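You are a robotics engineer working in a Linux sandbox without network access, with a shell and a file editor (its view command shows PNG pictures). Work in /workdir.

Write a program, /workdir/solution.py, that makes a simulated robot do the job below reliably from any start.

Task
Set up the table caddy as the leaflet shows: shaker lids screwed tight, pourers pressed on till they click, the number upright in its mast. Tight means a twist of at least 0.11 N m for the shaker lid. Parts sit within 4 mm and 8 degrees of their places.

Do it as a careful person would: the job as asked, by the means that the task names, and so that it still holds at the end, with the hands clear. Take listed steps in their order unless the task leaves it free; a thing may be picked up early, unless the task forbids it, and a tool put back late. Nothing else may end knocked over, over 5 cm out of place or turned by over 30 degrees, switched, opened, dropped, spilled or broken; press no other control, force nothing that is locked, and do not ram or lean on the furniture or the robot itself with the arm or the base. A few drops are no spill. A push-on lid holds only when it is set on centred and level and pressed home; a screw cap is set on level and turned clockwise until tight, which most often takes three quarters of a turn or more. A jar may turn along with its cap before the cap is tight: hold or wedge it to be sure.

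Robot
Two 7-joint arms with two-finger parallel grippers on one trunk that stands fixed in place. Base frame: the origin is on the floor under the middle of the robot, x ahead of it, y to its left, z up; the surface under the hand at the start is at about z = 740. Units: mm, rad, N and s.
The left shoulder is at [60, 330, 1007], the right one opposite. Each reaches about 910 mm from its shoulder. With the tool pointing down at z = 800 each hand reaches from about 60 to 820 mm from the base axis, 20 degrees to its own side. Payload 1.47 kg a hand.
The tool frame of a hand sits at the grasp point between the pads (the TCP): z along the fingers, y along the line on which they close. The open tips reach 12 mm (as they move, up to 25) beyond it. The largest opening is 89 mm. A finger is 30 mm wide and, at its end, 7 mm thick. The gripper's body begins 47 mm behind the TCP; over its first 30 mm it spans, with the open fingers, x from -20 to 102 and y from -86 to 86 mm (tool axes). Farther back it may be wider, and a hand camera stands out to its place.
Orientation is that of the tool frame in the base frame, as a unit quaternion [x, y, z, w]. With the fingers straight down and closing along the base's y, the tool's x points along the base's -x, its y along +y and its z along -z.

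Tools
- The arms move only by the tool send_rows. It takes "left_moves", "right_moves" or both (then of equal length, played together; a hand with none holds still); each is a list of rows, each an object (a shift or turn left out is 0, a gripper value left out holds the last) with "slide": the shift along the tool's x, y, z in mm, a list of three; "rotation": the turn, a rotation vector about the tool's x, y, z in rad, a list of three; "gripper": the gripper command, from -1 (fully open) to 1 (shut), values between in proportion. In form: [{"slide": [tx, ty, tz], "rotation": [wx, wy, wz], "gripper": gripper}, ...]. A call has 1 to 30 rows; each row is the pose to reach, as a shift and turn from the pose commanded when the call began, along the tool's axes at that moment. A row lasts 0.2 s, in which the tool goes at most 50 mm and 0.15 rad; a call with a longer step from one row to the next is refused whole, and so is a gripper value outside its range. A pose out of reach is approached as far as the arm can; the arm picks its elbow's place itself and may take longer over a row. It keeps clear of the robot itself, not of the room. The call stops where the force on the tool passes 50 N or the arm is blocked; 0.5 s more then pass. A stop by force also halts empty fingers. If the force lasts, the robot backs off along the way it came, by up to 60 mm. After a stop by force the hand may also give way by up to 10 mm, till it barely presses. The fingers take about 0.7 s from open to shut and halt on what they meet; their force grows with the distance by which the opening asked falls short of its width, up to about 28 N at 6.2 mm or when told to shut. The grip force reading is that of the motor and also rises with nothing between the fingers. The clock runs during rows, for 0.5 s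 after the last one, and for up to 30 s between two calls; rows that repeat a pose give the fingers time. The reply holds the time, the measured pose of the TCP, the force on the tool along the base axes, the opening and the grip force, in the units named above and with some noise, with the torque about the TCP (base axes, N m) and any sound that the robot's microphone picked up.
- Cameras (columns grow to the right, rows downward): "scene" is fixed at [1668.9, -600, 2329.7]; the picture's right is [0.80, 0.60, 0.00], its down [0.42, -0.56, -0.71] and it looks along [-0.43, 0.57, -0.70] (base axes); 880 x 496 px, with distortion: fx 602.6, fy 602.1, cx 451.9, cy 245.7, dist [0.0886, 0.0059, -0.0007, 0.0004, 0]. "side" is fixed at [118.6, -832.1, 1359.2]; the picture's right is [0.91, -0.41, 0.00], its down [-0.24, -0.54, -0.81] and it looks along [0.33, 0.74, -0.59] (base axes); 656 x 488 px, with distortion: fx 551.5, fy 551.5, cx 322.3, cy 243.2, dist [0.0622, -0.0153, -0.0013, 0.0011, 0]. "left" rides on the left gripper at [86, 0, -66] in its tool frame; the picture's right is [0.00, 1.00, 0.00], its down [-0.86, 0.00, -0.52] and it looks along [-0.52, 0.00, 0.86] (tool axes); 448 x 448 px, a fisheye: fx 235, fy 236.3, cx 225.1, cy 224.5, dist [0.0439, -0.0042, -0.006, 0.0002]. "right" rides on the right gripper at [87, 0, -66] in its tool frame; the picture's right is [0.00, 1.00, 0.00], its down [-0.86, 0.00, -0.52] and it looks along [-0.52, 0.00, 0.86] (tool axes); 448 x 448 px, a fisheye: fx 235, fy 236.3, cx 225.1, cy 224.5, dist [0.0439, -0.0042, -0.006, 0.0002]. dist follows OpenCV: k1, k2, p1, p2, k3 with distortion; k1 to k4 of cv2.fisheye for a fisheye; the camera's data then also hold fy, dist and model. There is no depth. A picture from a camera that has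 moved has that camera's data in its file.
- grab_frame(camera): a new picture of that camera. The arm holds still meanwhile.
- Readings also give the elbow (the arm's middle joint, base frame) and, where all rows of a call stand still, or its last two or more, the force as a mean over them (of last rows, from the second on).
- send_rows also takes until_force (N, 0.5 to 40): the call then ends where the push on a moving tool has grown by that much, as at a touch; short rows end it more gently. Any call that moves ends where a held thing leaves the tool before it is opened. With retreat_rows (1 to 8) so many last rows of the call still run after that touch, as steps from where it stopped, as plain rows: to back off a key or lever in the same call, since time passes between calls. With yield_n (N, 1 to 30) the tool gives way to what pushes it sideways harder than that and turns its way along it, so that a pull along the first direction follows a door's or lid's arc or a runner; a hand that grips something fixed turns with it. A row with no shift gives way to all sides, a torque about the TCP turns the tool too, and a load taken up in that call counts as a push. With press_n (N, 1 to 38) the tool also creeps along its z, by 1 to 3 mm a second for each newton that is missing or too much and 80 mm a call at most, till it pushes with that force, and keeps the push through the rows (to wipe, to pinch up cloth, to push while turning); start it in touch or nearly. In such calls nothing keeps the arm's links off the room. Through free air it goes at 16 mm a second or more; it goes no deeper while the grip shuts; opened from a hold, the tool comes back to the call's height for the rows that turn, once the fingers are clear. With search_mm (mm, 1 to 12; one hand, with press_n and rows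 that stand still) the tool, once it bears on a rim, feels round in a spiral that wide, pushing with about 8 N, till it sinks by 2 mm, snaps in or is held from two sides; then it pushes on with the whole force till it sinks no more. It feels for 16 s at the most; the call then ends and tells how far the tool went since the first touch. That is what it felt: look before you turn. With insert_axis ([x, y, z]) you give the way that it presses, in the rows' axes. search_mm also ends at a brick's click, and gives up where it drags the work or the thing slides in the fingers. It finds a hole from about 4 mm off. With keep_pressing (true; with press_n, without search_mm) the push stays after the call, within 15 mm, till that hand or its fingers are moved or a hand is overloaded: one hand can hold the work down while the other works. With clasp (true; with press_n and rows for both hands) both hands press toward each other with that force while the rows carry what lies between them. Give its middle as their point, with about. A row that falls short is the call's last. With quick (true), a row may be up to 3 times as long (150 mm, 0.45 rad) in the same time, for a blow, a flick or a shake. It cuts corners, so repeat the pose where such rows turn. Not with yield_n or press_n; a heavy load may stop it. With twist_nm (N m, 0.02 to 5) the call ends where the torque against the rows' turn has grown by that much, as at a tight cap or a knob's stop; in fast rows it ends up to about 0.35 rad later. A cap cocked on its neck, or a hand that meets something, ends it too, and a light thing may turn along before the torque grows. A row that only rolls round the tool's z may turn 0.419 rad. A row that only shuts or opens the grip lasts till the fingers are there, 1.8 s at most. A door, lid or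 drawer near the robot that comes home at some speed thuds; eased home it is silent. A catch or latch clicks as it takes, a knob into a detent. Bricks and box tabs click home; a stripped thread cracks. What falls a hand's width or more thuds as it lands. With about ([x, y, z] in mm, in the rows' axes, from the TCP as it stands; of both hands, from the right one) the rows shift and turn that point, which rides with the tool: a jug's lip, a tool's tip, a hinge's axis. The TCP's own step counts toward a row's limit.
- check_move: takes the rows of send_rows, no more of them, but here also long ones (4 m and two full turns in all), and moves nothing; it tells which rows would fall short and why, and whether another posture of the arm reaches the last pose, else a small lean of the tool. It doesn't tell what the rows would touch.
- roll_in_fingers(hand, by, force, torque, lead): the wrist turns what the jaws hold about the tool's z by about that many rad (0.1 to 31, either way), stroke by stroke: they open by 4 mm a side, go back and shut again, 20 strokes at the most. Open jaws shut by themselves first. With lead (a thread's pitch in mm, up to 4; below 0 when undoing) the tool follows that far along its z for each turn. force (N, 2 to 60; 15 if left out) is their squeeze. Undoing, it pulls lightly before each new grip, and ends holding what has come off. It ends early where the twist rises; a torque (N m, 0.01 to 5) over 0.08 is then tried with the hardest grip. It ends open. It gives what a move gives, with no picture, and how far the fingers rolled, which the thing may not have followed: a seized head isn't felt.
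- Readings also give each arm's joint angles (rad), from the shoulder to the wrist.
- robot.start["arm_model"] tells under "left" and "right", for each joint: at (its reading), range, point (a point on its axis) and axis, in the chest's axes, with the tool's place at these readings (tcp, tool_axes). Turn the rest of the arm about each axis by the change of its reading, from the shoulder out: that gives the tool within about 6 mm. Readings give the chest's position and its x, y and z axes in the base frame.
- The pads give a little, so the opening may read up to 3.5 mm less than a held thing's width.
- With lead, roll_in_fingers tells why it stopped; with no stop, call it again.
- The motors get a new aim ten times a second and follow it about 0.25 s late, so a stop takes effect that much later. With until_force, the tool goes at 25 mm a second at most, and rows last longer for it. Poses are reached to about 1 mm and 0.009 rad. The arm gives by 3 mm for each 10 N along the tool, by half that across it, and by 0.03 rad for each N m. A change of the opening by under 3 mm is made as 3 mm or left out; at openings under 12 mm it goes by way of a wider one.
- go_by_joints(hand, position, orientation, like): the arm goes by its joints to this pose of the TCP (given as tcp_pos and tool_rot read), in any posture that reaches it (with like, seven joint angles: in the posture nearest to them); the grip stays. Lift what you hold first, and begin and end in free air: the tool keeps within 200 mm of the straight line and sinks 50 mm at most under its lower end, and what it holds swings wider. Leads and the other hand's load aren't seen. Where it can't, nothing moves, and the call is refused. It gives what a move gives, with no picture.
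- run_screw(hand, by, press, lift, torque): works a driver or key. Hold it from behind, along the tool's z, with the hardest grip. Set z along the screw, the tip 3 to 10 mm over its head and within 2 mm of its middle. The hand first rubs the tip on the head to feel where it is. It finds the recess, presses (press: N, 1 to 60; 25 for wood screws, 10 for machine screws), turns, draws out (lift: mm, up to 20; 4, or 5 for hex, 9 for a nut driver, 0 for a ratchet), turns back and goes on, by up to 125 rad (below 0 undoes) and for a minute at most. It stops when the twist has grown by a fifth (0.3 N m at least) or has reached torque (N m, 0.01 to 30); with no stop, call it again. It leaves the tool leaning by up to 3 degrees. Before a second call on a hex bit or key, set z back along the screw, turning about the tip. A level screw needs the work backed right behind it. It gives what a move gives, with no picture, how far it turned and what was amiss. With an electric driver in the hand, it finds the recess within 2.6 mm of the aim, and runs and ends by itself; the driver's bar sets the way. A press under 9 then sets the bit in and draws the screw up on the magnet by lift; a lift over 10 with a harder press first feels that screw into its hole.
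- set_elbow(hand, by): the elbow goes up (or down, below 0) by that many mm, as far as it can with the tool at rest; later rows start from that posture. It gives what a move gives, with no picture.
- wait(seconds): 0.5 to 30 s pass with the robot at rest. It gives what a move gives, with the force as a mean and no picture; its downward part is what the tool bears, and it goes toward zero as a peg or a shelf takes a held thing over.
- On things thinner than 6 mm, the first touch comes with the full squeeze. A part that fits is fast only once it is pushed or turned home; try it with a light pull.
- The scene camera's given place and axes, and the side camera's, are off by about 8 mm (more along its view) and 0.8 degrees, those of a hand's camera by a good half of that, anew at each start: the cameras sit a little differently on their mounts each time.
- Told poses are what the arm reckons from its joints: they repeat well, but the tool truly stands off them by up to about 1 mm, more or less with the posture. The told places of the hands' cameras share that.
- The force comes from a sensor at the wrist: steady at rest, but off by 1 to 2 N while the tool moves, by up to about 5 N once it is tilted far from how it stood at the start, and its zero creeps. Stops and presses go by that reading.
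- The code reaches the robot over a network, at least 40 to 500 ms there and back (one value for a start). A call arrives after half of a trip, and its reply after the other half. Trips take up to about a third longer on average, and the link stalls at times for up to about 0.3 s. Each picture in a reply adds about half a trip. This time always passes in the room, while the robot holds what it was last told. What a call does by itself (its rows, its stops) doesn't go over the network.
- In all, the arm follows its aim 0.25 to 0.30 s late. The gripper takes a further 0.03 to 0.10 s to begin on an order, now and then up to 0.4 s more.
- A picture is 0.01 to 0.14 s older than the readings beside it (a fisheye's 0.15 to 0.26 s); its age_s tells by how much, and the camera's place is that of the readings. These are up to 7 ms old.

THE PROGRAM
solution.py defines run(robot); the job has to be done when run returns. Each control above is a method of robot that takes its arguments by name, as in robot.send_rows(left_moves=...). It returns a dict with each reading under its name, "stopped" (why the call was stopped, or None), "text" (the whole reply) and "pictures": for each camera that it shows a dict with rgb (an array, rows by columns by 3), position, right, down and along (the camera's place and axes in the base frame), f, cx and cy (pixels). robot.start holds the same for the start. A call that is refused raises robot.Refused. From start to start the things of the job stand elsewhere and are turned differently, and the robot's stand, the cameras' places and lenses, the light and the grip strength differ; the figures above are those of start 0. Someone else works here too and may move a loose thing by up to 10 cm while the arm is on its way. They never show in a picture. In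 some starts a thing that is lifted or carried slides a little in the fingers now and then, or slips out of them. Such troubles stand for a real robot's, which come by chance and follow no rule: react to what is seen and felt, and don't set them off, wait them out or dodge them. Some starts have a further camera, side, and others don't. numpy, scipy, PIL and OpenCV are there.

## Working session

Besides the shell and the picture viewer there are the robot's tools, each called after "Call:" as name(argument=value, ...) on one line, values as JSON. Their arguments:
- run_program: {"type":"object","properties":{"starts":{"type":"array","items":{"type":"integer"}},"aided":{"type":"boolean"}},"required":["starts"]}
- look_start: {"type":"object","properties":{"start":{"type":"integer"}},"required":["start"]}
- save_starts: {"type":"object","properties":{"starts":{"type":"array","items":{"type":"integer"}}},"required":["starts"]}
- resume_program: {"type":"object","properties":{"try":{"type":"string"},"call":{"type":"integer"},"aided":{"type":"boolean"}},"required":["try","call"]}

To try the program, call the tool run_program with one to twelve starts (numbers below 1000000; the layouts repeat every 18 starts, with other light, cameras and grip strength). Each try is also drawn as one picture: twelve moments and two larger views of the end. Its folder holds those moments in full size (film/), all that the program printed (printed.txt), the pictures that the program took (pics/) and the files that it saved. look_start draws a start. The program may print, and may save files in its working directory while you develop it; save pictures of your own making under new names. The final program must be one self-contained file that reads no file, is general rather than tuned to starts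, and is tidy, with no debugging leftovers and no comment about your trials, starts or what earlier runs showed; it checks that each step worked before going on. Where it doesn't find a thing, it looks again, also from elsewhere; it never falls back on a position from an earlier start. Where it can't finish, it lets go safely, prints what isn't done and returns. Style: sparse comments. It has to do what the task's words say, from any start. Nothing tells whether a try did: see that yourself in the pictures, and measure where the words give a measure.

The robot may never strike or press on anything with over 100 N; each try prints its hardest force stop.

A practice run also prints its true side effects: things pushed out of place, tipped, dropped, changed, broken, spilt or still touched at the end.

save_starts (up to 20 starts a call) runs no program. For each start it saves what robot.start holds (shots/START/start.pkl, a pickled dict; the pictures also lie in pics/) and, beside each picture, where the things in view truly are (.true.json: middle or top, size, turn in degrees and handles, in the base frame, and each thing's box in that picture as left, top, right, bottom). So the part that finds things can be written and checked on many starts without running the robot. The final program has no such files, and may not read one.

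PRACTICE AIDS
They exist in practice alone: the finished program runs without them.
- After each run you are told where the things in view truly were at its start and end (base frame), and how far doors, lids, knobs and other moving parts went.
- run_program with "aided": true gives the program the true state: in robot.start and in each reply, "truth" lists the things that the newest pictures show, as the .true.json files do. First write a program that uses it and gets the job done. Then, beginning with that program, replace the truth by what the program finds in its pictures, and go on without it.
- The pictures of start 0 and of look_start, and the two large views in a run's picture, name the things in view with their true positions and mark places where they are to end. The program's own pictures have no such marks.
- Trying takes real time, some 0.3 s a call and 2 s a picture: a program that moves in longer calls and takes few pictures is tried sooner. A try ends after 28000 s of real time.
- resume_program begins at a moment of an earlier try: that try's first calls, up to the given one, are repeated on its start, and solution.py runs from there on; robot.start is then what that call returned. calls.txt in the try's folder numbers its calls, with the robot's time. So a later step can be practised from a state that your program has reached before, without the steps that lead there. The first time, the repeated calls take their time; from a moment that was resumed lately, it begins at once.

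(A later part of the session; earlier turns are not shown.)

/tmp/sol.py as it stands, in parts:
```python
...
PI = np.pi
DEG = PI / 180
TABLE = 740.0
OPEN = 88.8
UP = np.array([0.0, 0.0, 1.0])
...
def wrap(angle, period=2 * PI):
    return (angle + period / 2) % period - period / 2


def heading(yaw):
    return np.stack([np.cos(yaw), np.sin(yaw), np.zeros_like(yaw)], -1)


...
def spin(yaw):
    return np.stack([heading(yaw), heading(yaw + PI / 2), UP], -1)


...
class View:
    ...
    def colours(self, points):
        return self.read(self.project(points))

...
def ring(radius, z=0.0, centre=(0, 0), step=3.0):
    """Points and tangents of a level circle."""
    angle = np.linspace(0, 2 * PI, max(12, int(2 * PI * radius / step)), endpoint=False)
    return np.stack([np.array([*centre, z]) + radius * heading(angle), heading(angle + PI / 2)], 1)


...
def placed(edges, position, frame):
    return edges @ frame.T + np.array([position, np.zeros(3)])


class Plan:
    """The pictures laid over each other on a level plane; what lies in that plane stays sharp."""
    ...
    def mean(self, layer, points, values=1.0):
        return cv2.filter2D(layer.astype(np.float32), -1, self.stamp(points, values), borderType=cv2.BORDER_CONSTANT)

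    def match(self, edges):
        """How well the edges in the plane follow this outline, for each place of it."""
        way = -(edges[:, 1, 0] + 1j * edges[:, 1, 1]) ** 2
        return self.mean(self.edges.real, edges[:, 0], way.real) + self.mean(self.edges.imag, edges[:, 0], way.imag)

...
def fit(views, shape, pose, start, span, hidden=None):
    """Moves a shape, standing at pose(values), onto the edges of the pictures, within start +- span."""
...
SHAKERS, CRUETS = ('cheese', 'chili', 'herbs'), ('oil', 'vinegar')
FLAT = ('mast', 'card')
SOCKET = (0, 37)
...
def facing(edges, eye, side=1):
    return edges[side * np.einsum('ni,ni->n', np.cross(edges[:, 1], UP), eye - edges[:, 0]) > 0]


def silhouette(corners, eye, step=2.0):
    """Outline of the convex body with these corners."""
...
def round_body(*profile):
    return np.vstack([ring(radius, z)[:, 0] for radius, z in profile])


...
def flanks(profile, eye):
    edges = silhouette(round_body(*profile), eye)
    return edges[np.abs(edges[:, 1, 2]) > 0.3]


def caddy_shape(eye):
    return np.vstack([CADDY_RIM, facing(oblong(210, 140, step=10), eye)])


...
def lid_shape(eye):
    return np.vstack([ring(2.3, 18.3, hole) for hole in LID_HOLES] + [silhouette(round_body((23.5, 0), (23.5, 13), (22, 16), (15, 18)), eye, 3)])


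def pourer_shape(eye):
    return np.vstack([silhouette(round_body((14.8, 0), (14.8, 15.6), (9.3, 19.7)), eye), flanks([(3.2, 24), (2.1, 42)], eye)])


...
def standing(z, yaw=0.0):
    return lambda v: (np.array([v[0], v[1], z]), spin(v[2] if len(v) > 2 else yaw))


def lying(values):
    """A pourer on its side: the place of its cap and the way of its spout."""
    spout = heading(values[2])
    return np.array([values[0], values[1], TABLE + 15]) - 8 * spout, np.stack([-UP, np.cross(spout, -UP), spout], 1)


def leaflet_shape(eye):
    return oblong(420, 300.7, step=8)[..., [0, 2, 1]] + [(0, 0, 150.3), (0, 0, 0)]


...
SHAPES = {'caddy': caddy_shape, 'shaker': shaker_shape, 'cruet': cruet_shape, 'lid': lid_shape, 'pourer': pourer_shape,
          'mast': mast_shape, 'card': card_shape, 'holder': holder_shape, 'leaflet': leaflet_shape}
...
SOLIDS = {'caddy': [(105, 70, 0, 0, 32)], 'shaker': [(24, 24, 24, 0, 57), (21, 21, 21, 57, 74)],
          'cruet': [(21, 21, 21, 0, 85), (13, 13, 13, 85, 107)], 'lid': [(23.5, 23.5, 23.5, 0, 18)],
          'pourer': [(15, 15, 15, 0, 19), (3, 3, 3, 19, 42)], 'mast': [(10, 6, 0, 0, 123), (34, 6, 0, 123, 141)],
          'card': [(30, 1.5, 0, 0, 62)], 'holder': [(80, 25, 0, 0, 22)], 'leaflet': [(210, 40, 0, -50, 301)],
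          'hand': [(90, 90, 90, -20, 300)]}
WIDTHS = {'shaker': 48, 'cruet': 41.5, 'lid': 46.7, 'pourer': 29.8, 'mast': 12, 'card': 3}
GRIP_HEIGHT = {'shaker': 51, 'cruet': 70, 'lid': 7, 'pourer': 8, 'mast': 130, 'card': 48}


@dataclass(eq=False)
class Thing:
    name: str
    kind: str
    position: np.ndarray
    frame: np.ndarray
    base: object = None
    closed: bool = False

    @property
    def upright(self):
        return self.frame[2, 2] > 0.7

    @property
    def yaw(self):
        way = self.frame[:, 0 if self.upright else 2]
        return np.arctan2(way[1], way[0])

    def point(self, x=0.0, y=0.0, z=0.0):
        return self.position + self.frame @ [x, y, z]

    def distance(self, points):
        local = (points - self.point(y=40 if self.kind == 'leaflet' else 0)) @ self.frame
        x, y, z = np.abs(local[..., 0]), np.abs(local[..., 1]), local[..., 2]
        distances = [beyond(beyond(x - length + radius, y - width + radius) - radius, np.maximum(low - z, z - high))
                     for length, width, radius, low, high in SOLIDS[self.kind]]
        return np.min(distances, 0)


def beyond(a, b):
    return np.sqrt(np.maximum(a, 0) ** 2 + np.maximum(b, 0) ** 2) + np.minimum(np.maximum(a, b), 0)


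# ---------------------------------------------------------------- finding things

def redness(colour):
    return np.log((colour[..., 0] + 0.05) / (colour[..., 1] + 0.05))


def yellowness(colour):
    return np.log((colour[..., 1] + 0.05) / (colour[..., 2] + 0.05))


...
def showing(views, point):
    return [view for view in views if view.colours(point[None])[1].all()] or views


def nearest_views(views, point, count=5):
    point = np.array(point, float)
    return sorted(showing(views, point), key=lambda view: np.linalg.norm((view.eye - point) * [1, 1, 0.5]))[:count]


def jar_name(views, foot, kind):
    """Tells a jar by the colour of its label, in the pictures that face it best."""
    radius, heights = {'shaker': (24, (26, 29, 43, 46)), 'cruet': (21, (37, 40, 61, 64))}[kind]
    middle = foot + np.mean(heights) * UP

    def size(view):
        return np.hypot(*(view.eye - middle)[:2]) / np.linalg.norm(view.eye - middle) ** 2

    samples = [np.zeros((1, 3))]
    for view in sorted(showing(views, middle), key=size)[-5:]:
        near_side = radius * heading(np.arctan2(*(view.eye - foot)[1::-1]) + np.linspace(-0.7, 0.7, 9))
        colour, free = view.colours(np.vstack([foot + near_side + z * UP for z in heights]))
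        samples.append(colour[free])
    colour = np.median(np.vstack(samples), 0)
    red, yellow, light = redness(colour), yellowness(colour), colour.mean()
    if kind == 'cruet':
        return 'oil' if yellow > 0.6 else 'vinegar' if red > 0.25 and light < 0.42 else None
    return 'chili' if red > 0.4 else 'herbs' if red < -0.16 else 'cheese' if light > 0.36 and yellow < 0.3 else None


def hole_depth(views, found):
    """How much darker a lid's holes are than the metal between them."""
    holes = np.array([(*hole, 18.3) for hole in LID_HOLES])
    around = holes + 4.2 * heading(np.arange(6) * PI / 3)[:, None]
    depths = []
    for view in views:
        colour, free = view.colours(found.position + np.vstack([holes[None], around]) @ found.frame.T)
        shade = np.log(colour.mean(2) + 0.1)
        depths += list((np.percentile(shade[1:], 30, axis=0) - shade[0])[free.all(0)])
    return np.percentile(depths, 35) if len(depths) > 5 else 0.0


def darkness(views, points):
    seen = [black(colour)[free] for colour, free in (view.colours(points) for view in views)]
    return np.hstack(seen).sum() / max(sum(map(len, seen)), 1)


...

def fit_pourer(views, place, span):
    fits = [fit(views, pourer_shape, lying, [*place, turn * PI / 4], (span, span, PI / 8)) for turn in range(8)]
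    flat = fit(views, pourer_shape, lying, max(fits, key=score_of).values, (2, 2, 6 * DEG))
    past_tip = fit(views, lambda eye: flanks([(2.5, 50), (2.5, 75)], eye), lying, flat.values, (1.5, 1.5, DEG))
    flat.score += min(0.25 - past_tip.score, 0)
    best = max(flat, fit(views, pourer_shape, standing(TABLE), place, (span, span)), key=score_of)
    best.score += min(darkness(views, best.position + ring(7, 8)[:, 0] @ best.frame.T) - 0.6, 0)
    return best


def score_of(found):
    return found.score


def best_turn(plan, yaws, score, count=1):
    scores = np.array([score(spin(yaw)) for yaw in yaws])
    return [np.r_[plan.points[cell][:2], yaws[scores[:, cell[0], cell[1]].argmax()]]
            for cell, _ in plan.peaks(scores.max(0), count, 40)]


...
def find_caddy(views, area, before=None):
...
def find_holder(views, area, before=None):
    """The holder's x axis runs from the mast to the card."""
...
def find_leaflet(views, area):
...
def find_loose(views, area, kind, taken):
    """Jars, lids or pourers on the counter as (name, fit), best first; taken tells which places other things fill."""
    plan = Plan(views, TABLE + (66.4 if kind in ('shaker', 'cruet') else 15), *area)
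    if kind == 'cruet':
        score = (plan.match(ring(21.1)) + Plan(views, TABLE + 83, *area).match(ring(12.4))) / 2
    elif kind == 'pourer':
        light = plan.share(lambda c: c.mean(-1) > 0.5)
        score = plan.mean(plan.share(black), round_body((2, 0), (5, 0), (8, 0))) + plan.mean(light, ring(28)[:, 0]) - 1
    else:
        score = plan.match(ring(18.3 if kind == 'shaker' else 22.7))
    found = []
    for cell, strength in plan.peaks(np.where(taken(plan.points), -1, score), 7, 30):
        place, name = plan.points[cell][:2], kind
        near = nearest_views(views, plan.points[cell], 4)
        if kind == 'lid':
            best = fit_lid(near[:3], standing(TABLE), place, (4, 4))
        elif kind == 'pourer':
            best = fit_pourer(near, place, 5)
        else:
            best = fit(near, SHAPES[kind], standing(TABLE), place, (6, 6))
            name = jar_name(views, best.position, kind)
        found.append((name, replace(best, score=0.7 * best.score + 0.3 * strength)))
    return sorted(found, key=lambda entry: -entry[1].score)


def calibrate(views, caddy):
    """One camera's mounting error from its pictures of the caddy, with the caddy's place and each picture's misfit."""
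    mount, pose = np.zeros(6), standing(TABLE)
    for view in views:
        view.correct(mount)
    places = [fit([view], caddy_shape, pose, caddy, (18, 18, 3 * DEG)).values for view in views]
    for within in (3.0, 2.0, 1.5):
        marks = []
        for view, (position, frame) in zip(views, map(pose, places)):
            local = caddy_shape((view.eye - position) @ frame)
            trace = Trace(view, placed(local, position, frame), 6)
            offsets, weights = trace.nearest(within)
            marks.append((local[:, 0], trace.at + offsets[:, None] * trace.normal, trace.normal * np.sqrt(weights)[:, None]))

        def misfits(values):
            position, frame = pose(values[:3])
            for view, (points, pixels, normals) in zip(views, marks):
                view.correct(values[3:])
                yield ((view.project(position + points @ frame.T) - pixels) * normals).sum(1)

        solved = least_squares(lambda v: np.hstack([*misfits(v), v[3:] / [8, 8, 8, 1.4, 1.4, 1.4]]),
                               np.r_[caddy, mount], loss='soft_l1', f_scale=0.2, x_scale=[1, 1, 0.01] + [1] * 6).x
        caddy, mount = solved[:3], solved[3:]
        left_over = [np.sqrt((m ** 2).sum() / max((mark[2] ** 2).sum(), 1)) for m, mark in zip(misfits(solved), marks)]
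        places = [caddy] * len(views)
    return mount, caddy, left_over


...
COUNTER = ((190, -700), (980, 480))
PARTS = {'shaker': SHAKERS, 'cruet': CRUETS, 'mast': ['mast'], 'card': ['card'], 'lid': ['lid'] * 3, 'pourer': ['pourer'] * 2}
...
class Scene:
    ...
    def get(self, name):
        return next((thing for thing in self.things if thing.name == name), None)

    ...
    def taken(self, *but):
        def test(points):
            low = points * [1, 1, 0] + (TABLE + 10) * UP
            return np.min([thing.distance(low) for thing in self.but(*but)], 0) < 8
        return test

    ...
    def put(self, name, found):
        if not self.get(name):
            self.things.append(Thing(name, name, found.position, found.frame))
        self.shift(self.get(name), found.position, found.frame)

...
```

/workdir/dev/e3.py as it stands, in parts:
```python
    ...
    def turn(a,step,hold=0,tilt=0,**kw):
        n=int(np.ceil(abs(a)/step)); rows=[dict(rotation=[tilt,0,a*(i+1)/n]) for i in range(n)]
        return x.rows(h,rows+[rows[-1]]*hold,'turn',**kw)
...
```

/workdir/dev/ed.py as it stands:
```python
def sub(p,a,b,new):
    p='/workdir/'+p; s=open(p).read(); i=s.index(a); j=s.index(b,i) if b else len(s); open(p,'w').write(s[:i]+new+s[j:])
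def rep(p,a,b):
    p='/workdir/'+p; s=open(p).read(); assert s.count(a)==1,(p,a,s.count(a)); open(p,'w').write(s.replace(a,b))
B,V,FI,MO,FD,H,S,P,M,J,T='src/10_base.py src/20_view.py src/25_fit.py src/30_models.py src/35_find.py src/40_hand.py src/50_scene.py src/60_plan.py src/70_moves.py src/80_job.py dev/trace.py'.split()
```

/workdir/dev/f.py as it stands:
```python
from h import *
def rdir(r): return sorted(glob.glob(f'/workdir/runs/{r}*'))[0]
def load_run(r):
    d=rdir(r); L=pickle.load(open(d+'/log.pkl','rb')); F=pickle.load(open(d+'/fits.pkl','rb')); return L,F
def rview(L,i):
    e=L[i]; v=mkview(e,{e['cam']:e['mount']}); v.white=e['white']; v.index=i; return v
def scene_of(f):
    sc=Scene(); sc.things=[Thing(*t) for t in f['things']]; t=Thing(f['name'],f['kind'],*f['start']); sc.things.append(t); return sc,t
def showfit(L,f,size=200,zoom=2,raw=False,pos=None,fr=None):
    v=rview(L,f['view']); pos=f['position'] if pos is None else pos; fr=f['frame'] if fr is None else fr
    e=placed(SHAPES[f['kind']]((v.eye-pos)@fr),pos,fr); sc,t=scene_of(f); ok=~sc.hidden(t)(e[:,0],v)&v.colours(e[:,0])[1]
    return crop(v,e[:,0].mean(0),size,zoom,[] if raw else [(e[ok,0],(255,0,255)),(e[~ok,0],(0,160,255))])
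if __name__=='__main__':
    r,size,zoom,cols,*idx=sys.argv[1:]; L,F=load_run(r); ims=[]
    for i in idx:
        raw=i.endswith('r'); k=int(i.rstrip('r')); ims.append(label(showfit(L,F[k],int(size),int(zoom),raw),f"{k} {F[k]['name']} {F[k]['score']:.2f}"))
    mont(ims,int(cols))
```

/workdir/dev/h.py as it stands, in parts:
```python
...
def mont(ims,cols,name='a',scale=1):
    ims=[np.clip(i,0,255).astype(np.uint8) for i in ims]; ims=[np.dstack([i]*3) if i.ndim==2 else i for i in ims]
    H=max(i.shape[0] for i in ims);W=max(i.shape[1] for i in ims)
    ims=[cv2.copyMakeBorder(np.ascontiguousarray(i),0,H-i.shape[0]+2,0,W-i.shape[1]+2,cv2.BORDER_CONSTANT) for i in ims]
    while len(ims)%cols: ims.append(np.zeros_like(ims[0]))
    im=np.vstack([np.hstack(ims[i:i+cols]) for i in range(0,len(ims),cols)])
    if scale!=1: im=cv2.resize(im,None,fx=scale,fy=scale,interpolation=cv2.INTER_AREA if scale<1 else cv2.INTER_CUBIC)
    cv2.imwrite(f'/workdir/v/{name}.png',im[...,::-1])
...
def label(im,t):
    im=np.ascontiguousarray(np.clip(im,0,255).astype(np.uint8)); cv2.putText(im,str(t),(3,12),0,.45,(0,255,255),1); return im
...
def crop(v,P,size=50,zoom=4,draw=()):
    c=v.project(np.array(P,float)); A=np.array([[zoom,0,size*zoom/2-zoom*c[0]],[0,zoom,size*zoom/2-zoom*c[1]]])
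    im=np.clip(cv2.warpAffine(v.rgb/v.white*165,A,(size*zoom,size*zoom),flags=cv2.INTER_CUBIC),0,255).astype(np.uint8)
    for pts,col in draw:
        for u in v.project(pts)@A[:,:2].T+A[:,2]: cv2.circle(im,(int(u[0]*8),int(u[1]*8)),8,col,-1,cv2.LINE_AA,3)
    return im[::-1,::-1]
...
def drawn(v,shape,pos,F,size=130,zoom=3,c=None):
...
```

```bash
cd /workdir/dev && cat > /tmp/p1.py <<'E'
from ed import *
sub(MO,'def pourer_shape','def pourer_shape','''def cup_shape(eye):
    """A lid that is not upright."""
    rim = [ring(22.5, step=3)] if eye[2] < 0 else []
    return np.vstack(rim + [silhouette(LID_BODY, eye, 3)])


''')
rep(MO,"[silhouette(round_body((23.5, 0), (23.5, 13), (22, 16), (15, 18)), eye, 3)]","[silhouette(LID_BODY, eye, 3)]")
rep(MO,"def caddy_shape(eye):","LID_BODY = round_body((23.5, 0), (23.5, 13), (22, 16), (15, 18))\n\n\ndef caddy_shape(eye):")
sub(MO,'def lying(values)','def leaflet_shape','''def resting(kind, pitch=0):
    """A part on the counter: the place of its grip point and its yaw."""
    def pose(values):
        yaw = values[2] if len(values) > 2 else 0.0
        frame = spin(yaw + PI / 2) @ Rotation.from_rotvec([pitch * DEG, 0, 0]).as_matrix() if pitch else spin(yaw)
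        foot = values[:2] - GRIP_HEIGHT[kind] * frame[:2, 2]
        return np.r_[foot, TABLE + RESTS[kind][pitch]], frame
    return pose


''')
sub(MO,"GRIP_HEIGHT = ","    def point(self",'''GRIP_HEIGHT = {'shaker': 51, 'cruet': 70, 'lid': 7, 'pourer': 8, 'mast': 130, 'card': 48}
# How a part can rest: the angle of its axis from the upright in degrees, and the height of its foot then.
RESTS = {'shaker': {0: 0, 90: 24}, 'cruet': {0: 0, 90: 21}, 'lid': {0: 0, 90: 23.5, 180: 18.3},
         'pourer': {0: 0, 90: 15, 116: 20.2}, 'mast': {0: 0, 90: 6}, 'card': {0: 0, 90: 1.5}}


def shape_of(kind, upright):
    return cup_shape if kind == 'lid' and not upright else SHAPES[kind]


@dataclass(eq=False)
class Thing:
    name: str
    kind: str
    position: np.ndarray
    frame: np.ndarray
    base: object = None
    closed: bool = False

    @property
    def pitch(self):
        """The angle of the rest that is nearest to how it is now."""
        return max(RESTS.get(self.kind, [0]), key=lambda pitch: -abs(np.cos(pitch * DEG) - self.frame[2, 2]))

    @property
    def lying(self):
        return 0 < self.pitch < 180

    @property
    def yaw(self):
        way = self.frame[:, 2 if self.lying else 0]
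        return np.arctan2(way[1], way[0])

    @property
    def width(self):
        """Between the jaws; a flat thing that lies is gripped by its ends."""
        return 2 * SOLIDS[self.kind][-1][0] if self.kind in FLAT and self.lying else WIDTHS[self.kind]

    @property
    def jaws(self):
        return min(self.width + (24 if self.kind in FLAT else 19), OPEN)

''')
rep(MO,"FLAT = ('mast', 'card')","JARS, FLAT = ('shaker', 'cruet'), ('mast', 'card')")
sub(FD,'def jar_name','def hole_depth','''def jar_name(views, jar, kind):
    """Tells a jar by the colour of its label, in the pictures that face it best."""
    radius, heights = {'shaker': (24, (26, 29, 43, 46)), 'cruet': (21, (37, 40, 61, 64))}[kind]
    middle = jar.position + np.mean(heights) * jar.frame[:, 2]

    def size(view):
        eye = (view.eye - middle) @ jar.frame
        return np.hypot(*eye[:2]) / (eye @ eye)

    samples = [np.zeros((1, 3))]
    for view in sorted(showing(views, middle), key=size)[-5:]:
        eye = (view.eye - middle) @ jar.frame
        near_side = radius * heading(np.arctan2(eye[1], eye[0]) + np.linspace(-0.7, 0.7, 9))
        colour, free = view.colours(jar.position + np.vstack([near_side + z * UP for z in heights]) @ jar.frame.T)
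        samples.append(colour[free])
    colour = np.median(np.vstack(samples), 0)
    red, yellow, light = redness(colour), yellowness(colour), colour.mean()
    if kind == 'cruet':
        return 'oil' if yellow > 0.6 else 'vinegar' if red > 0.25 and light < 0.42 else None
    return 'chili' if red > 0.4 else 'herbs' if red < -0.16 else 'cheese' if light > 0.36 and yellow < 0.3 else None


''')
rep(FD,"jar_name(views, best.position, kind)","jar_name(views, best, kind)")
rep(FD,"TABLE + (66.4 if kind in ('shaker', 'cruet') else 15)","TABLE + (66.4 if kind in JARS else 15)")
sub(FD,'def fit_pourer','def score_of','''def fit_pourer(views, place, span):
    fits = [fit(views, pourer_shape, resting('pourer'), place, (span, span))]
    for pose in resting('pourer', 90), resting('pourer', 116):
        turned = [fit(views, pourer_shape, pose, [*place, turn * PI / 4], (span, span, PI / 8)) for turn in range(8)]
        found = fit(views, pourer_shape, pose, max(turned, key=score_of).values, (2, 2, 6 * DEG))
        past_tip = fit(views, lambda eye: flanks([(2.5, 50), (2.5, 75)], eye), pose, found.values, (1.5, 1.5, DEG))
        fits.append(replace(found, score=found.score + min(0.25 - past_tip.score, 0)))
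    best = max(fits, key=score_of)
    best.score += min(darkness(views, best.position + ring(7, 8)[:, 0] @ best.frame.T) - 0.6, 0)
    return best


''')
sub(FD,'def calibrate','def calibrate','''def find_fallen(views, area, kind, taken):
    """Like find_loose, for the rests in which a part only ends up by falling."""
    found = []
    for pitch in [pitch for pitch in RESTS[kind] if pitch or kind in FLAT]:
        pose, shape = resting(kind, pitch), shape_of(kind, not pitch)
        position, frame = pose(np.zeros(3))
        outline = placed(shape(((TABLE + 600) * UP - position) @ frame), position, frame)
        plan = Plan(views, np.median(outline[:, 0, 2]), *area)
        free = ~taken(plan.points)
        turning = int(pitch < 180)
        yaws = np.arange(0, 1 + 359 * turning, 7.5) * DEG
        for place in best_turn(plan, yaws, lambda turn: free * plan.match(outline @ turn.T), 8):
            near = nearest_views(views, [*place[:2], TABLE + 20], 4)
            best = fit(near, shape, pose, place[:2 + turning], (8, 8, 8 * DEG)[:2 + turning])
            found.append((jar_name(views, best, kind) if kind in JARS else kind, best))
    return sorted(found, key=lambda entry: -entry[1].score)


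''')
E
PYTHONPATH=.:$PYTHONPATH python3 /tmp/p1.py; cat t_all.py data.py
cat > /tmp/t1.py <<'E'
from f import *
import sol
NM={'caddy':'table caddy','holder':'number holder','mast':'number mast','card':'table number card','lid':'shaker lid','herbs':'herb shaker'}
SETS={'a':('033_start2',None),'b':('033_start5',None),'c':('033_start7',None),'d':('032_start0',range(26,38)),'e':('028_start0',None),'f':('033_start1',None)}
def getset(k):
    r,idx=SETS[k]; L,F=load_run(r); idx=idx or range(len(L)-12,len(L)); vs=[rview(L,i) for i in idx]
    T={}
    for i in idx:
        for t in L[i]['truth'] or []: T[(t['name'],round(t['centre'][0]/8),round(t['centre'][1]/8))]=t
    return vs,list(T.values())
if __name__=='__main__':
  for k in SETS:
    vs,T=getset(k); print(k,[(t['name'],[round(x) for x in t['centre']],t['tilt'],t['yaw']) for t in T if t['tilt']>5 or t['name'] in('number mast','table number card')])
E
PYTHONPATH=.:/tmp:$PYTHONPATH python3 /tmp/t1.py
```

```text
from h import *
AREA=((190,-700),(980,480))
for s in (list(map(int,sys.argv[1:])) or STARTS):
    vs,T=survey(s); t0=time.time(); o=f'{s:2d}'
    def err(n,xy):
        return min(np.linalg.norm(xy-np.array(t['centre'][:2])) for t in named(T,n))
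    c=fit(vs,caddy_shape,standing(TABLE),find_caddy(vs,AREA),(6,6,3*DEG)); o+=' cad %.1f/%.2f'%(err('table caddy',c.values[:2]),c.score)
    h=find_holder(vs,AREA); ht=named(T,'number holder')[0]; o+=' hold %.1f %.1f°/%.2f'%(err('number holder',h.values[:2]),np.degrees(wrap(h.values[2]-np.radians(ht['yaw']))),h.score)
    for n,k,d in(('number mast','mast',-45),('table number card','card',40)):
        p=h.position+d*h.frame[:,0]; f=fit(nearest_views(vs,p+[0,0,60],4),SHAPES[k],standing(745),[*p[:2],h.values[2]],(5,5,4*DEG)); o+=' %s %.1f/%.2f'%(k,err(n,f.values[:2]),f.score)
    l=find_leaflet(vs,((480,-400),(1000,450))); o+=' leaf %.0f/%.2f'%(err('caddy leaflet',l.values[:2]+95*heading(l.values[2]+PI/2)[:2]),l.score)
    things=[Thing('','caddy',c.position,c.frame),Thing('','holder',h.position,h.frame),Thing('','leaflet',l.position,l.frame)]
    taken=lambda P:np.min([t.distance(P*[1,1,0]+[0,0,750]) for t in things],0)<8
    for k,n in(('shaker',3),('cruet',2),('lid',3),('pourer',2)):
        F=[x for x in find_loose(vs,AREA,k,taken) if x[0]]; o+=' | '
        for nm,f in F[:n]:
            tn={'herbs':'herb shaker','lid':'shaker lid','pourer':'pourer'}.get(nm,nm+' '+k); e=err(tn,(f.position+(21*f.frame[:,2] if k=='pourer' else 0))[:2]); o+='%s%.2f '%('' if e<3 else f'!!{nm}{e:.0f}:',f.score); things.append(Thing(nm,k,f.position,f.frame))
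        o+='(%.2f)'%(F[n][1].score if len(F)>n else 0)
    print(o,'%.0fs'%(time.time()-t0),flush=True)
import pickle,glob,numpy as np
from plot_layouts import things
np.set_printoptions(precision=2,suppress=True,linewidth=200)
STARTS=[0,1,2,3,4,5,6,7,8,9,10,29,12,13,14,15,16,17]
def load(s):
    f=glob.glob(f'/workdir/runs/019_start{s}/log.pkl')+glob.glob(f'/workdir/runs/020_start{s}/log.pkl')
    return pickle.load(open(f[0],'rb'))
def truth(L):
    seen={}
    for e in L:
        for t in e['truth'] or []: seen[(t['name'],tuple(t['centre']))]=t
    return list(seen.values())
def named(T,n): return [t for t in T if t['name']==n]
a [('vinegar cruet', [785, 83, 761], 90, 175.0), ('number mast', [509, -266, 810], 0, -80.0), ('table number card', [735, -332, 776], 0, -79.0), ('shaker lid', [595, -326, 749], 180, 96.0), ('shaker lid', [646, -252, 749], 180, 66.0), ('pourer', [629, -286, 751], 116, 81.0), ('pourer', [735, -108, 751], 115, -32.0)]
b [('cheese shaker', [515, 198, 764], 90, -141.0), ('herb shaker', [416, 150, 764], 90, -117.0), ('number mast', [530, -256, 811], 0, -84.0), ('table number card', [508, -359, 752], 80, -64.0), ('pourer', [406, -149, 751], 116, 77.0), ('pourer', [467, -261, 751], 115, 112.0)]
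c [('cheese shaker', [446, 261, 764], 90, -151.0), ('chili shaker', [657, 91, 764], 90, 29.0), ('herb shaker', [754, 229, 764], 90, -96.0), ('vinegar cruet', [534, 140, 760], 91, -83.0), ('number mast', [614, -373, 746], 90, -151.0), ('table number card', [546, -362, 771], 1, -90.0), ('shaker lid', [558, -142, 749], 180, 78.0), ('shaker lid', [733, -127, 749], 180, 106.0), ('shaker lid', [722, -461, 749], 180, 15.0), ('pourer', [555, -197, 751], 115, -151.0), ('pourer', [528, -169, 751], 116, 4.0)]
d [('herb shaker', [352, 180, 764], 90, -20.0), ('number mast', [503, -245, 815], 0, -96.0), ('table number card', [494, -330, 776], 0, -96.0), ('pourer', [300, -265, 755], 90, 7.0), ('pourer', [383, -478, 755], 90, 168.0)]
e [('oil cruet', [251, -485, 760], 91, -60.0), ('number mast', [503, -245, 815], 0, -96.0), ('table number card', [494, -330, 776], 0, -96.0), ('pourer', [300, -265, 755], 90, 7.0), ('pourer', [383, -478, 755], 90, 168.0)]
f [('number mast', [722, -267, 815], 0, -110.0), ('table number card', [693, -346, 776], 0, -110.0), ('pourer', [488, -98, 751], 115, 90.0), ('pourer', [667, -102, 889], 25, -80.0), ('pourer', [668, -101, 890], 25, -80.0), ('pourer', [667, -100, 885], 25, -79.0)]
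```

```bash
cd /workdir/dev && cat > /tmp/t2.py <<'E'
from t1 import *
def tname(n,k): return NM.get(n,n if k=='pourer' else n+' '+k)
def err(T,n,k,f):
    mid=f.position+f.frame[:,2]*SOLIDS[k][-1][4]/2; c=[t for t in T if t['name']==tname(n,k)]
    if not c: return 'none'
    t=min(c,key=lambda t:np.linalg.norm(mid-t['centre'])); e=np.linalg.norm(mid-t['centre']); p=np.degrees(np.arccos(np.clip(f.frame[2,2],-1,1)))
    return ('OK%.1f'%e if e<5 and abs(p-t['tilt'])<12 else 'x%.0f'%e)+'/%.0f'%p
def base(vs):
    sc=Scene(); sc.put('caddy',fit(vs,caddy_shape,standing(TABLE),find_caddy(vs,COUNTER),(6,6,3*DEG))); sc.put('leaflet',find_leaflet(vs,((480,-400),(1000,450)))); sc.put('holder',find_holder(vs,COUNTER)); return sc
if __name__=='__main__':
  for k in sys.argv[1]:
    vs,T=getset(k); sc=base(vs); print(k,'holder',[t['centre'] for t in T if t['name']=='number holder'][:1],sc.get('holder').position)
    for kind in sys.argv[2:] or PARTS:
        t0=time.time()
        if kind not in FLAT: print('  ',kind,'loose ',[f'{n[:4]} {f.score:.2f} {err(T,n,kind,f)}' for n,f in find_loose(vs,COUNTER,kind,sc.taken()) if n][:4])
        if kind!='pourer': print('  ',kind,'fallen',[f'{n[:4]} {f.score:.2f} {err(T,n,kind,f)}' for n,f in find_fallen(vs,COUNTER,kind,sc.taken()) if n][:6],'%.0fs'%(time.time()-t0))
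E
nproc; PYTHONPATH=.:/tmp:$PYTHONPATH python3 /tmp/t2.py abc
```

```text
2
a holder [[727.0, -292.0, 751.0]] [ 728.83 -292.81  740.  ]
   shaker loose  ['chee 0.60 OK2.1/0', 'chil 0.57 OK0.7/0', 'herb 0.49 OK0.9/0', 'chee 0.25 x242/0']
   shaker fallen ['chee 0.32 x356/90', 'chil 0.31 x750/90', 'chee 0.27 x305/90', 'chee 0.27 x249/90', 'chil 0.26 x742/90', 'chee 0.25 x341/90'] 3s
   cruet loose  ['oil 0.44 OK1.1/0']
   cruet fallen ['vine 0.34 x14/90', 'vine 0.28 x648/90'] 3s
   mast fallen ['mast 0.63 OK1.0/0', 'mast 0.40 x291/90', 'mast 0.36 x360/90', 'mast 0.34 x323/0', 'mast 0.31 x339/90', 'mast 0.29 x341/0'] 4s
   card fallen ['card 0.45 x243/90', 'card 0.41 x282/90', 'card 0.41 x240/90', 'card 0.40 x332/90', 'card 0.38 x256/90', 'card 0.38 x503/0'] 3s
   lid loose  ['lid 0.64 OK1.2/0', 'lid 0.25 x3/0', 'lid 0.24 x3/0', 'lid 0.23 x684/0']
   lid fallen ['lid 0.51 OK1.8/180', 'lid 0.45 OK2.4/180', 'lid 0.44 x1/180', 'lid 0.33 x266/90', 'lid 0.32 x682/180', 'lid 0.31 x140/180'] 4s
   pourer loose  ['pour 0.69 OK2.5/116', 'pour 0.53 OK2.9/116', 'pour 0.39 x115/90', 'pour 0.35 x226/90']
b holder [[624.0, -308.0, 751.0]] [661.07 -56.1  740.  ]
   shaker loose  ['chil 0.65 OK1.0/0', 'chee 0.40 x116/0', 'chee 0.31 x319/0', 'chee 0.27 x104/0']
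   shaker fallen ['chee 0.49 x768/90', 'herb 0.42 x26/90', 'chee 0.31 x382/90', 'chee 0.28 x445/90', 'chee 0.26 x345/90', 'chee 0.26 x161/90'] 3s
   cruet loose  ['oil 0.64 OK1.0/0', 'vine 0.56 OK1.1/0']
   cruet fallen ['vine 0.29 x693/90'] 3s
   mast fallen ['mast 0.68 OK1.0/0', 'mast 0.36 x354/90', 'mast 0.32 x275/90', 'mast 0.31 x267/90', 'mast 0.31 x50/0', 'mast 0.30 x440/90'] 4s
   card fallen ['card 0.56 x11/90', 'card 0.55 x286/90', 'card 0.55 x286/90', 'card 0.50 x250/90', 'card 0.47 x284/0', 'card 0.47 x208/90'] 4s
   lid loose  ['lid 0.74 OK0.7/0', 'lid 0.72 OK1.7/0', 'lid 0.70 OK0.3/0', 'lid 0.25 x567/0']
   lid fallen ['lid 0.55 x2/180', 'lid 0.54 x2/180', 'lid 0.51 x3/180', 'lid 0.42 x224/180', 'lid 0.41 x232/90', 'lid 0.40 x354/180'] 4s
   pourer loose  ['pour 0.84 OK0.2/116', 'pour 0.68 OK1.0/116', 'pour 0.40 x72/0', 'pour 0.31 x163/116']
c holder [[716.0, -300.0, 751.0]] [ 714.78 -298.81  740.  ]
   shaker loose  ['chee 0.27 x471/0', 'chee 0.25 x276/0', 'chee 0.23 x326/0', 'chee 0.23 x452/0']
   shaker fallen ['chil 0.51 OK0.4/90', 'herb 0.50 OK1.0/90', 'chee 0.31 x169/90', 'herb 0.30 x14/90', 'chee 0.29 x438/90', 'chee 0.27 x508/90'] 3s
   cruet loose  ['oil 0.44 OK0.9/0']
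   cruet fallen ['vine 0.44 x28/90'] 3s
   mast fallen ['mast 0.74 OK1.0/90', 'mast 0.47 x19/90', 'mast 0.43 x72/90', 'mast 0.41 x63/90', 'mast 0.35 x224/90', 'mast 0.32 x313/90'] 4s
   card fallen ['card 0.56 OK0.8/0', 'card 0.42 x295/90', 'card 0.42 x173/90', 'card 0.42 x295/90', 'card 0.41 x258/90', 'card 0.38 x208/90'] 4s
   lid loose  ['lid 0.26 x2/0', 'lid 0.25 x1/0', 'lid 0.22 x565/0', 'lid 0.21 x4/0']
   lid fallen ['lid 0.55 OK1.2/180', 'lid 0.55 OK0.4/180', 'lid 0.48 OK1.3/180', 'lid 0.44 x210/90', 'lid 0.35 x357/180', 'lid 0.34 x282/90'] 4s
   pourer loose  ['pour 0.69 OK0.2/116', 'pour 0.64 OK1.6/116', 'pour 0.50 x129/90', 'pour 0.46 x196/90']
```

```bash
cd /workdir/dev && cat > /tmp/t3.py <<'E'
from t2 import *
ims=[]
for k in 'abcde':
    vs,T=getset(k)
    for t in T:
        if t['tilt']>80 and t['name'].split()[-1] in JARS:
            near=nearest_views(vs,t['centre'],3)
            ims+=[label(crop(v,t['centre'],110,2),k+t['name'][:6]) for v in near[:2]]
mont(ims,6)
E
PYTHONPATH=.:/tmp:$PYTHONPATH python3 /tmp/t3.py
```

```text
(no output)
```

View /workdir/v/a.png

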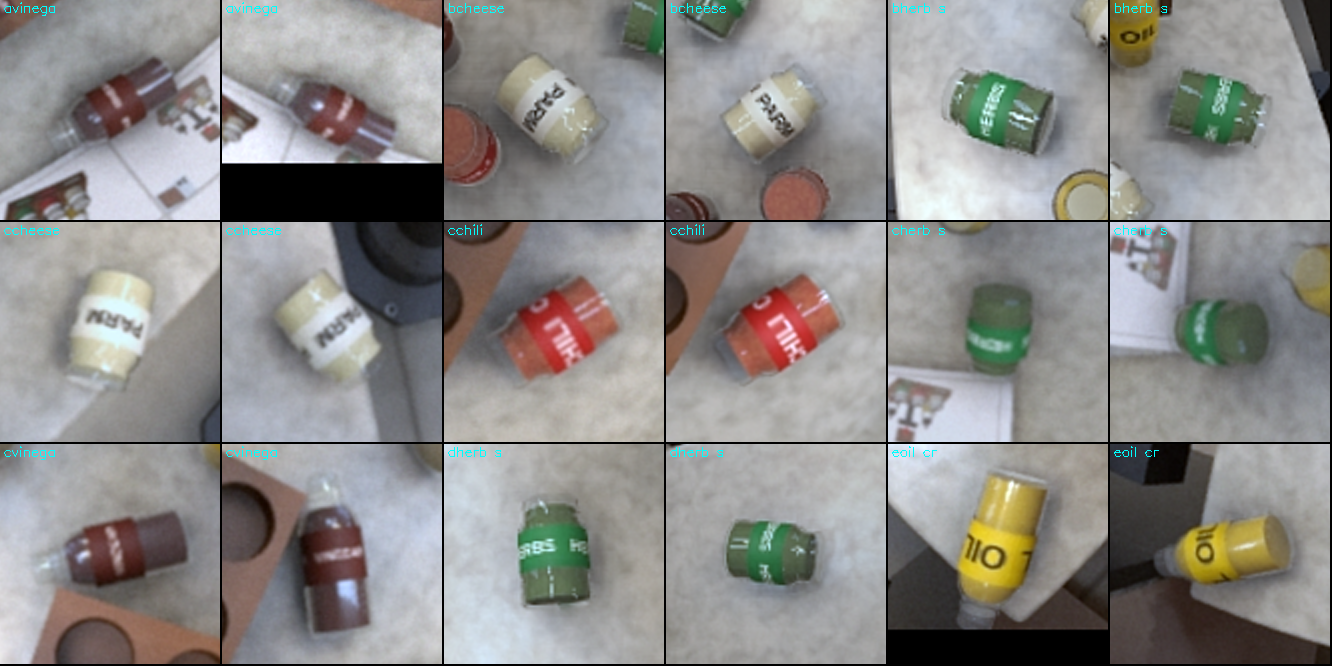

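```bash
cd /workdir/dev && cat > /tmp/t4.py <<'E'
from t2 import *
def mk(kind,prof):
    lab={'shaker':(24.15,22,50),'cruet':(21.15,33.6,67.6)}[kind]; body=round_body(*prof)
    def shape(eye):
        r,lo,hi=lab; s=silhouette(body,eye)
        s=s[(s[:,0,2]<lo-1)|(s[:,0,2]>hi+1)]
        return np.vstack([s,facing(ring(r,lo,step=2),eye),facing(ring(r,hi,step=2),eye),flanks([(r,lo),(r,hi)],eye)])
    return shape
P0={'shaker':[(21.3,3.5),(21.3,56),(18.35,63),(18.35,66.5)],'cruet':[(18.5,3.5),(18.5,72),(12.5,83)]}
cases=[]
for k in 'abcde':
    vs,T=getset(k)
    for t in T:
        kind=t['name'].split()[-1]
        if t['tilt']>80 and kind in JARS:
            near=nearest_views(vs,t['centre'],4); h=SOLIDS[kind][-1][4]/2; sh=mk(kind,P0[kind]); pose=resting(kind,90)
            fs=[fit(near,sh,pose,[*(np.array(t['centre'])+(GRIP_HEIGHT[kind]-h)*heading(np.float64(y)))[:2],y],(4,4,8*DEG)) for y in np.arange(0,360,15)*DEG]
            f=max(fs,key=score_of); rev=max([g for g in fs if abs(wrap(g.values[2]-f.values[2]))>2],key=score_of)
            print(k,t['name'],'%.2f rev %.2f'%(f.score,rev.score),err(T,t['name'].split()[0].replace('herb','herbs'),kind,f),np.degrees(f.values[2]).round(),t['yaw']); cases.append((kind,near,f))
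for kind in JARS:
    prof=[list(p) for p in P0[kind]]
    def sc(prof): return np.mean([fit(n,mk(kind,prof),resting(kind,90),f.values,(1,1,DEG)).score for k,n,f in cases if k==kind])
    best=sc(prof)
    for it in range(2):
        for i in range(len(prof)):
            for j in (0,1):
                for d in ((-1,-.5,.5,1) if j==0 else (-3,-1.5,1.5,3)):
                    q=[list(p) for p in prof]; q[i][j]+=d/(1+it); s=sc(q)
                    if s>best: best,prof=s,q
    print(kind,prof,best); P0[kind]=prof
mont([drawn(n[0],mk(k,P0[k]),f.position,f.frame,100,3) for k,n,f in cases],5)
E
PYTHONPATH=.:/tmp:$PYTHONPATH python3 /tmp/t4.py
```

```text
a vinegar cruet 0.60 rev 0.42 OK1.3/90 264.0 175.0
b cheese shaker 0.51 rev 0.38 OK1.2/90 129.0 -141.0
b herb shaker 0.67 rev 0.46 OK0.9/90 153.0 -117.0
c cheese shaker 0.49 rev 0.33 OK0.1/90 119.0 -151.0
c chili shaker 0.52 rev 0.37 OK0.6/90 299.0 29.0
c herb shaker 0.57 rev 0.41 OK1.1/90 -6.0 -96.0
c vinegar cruet 0.64 rev 0.40 OK1.4/90 184.0 -83.0
d herb shaker 0.65 rev 0.45 OK0.3/90 70.0 -20.0
e oil cruet 0.61 rev 0.44 OK1.3/90 208.0 -60.0
shaker [[21.8, 4.25], [20.55, 50.75], [17.85, 63], [17.35, 66.5]] 0.5856649514439897
cruet [[18.0, 3.5], [19.25, 71.25], [11.5, 82.25]] 0.6218677232288492
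```

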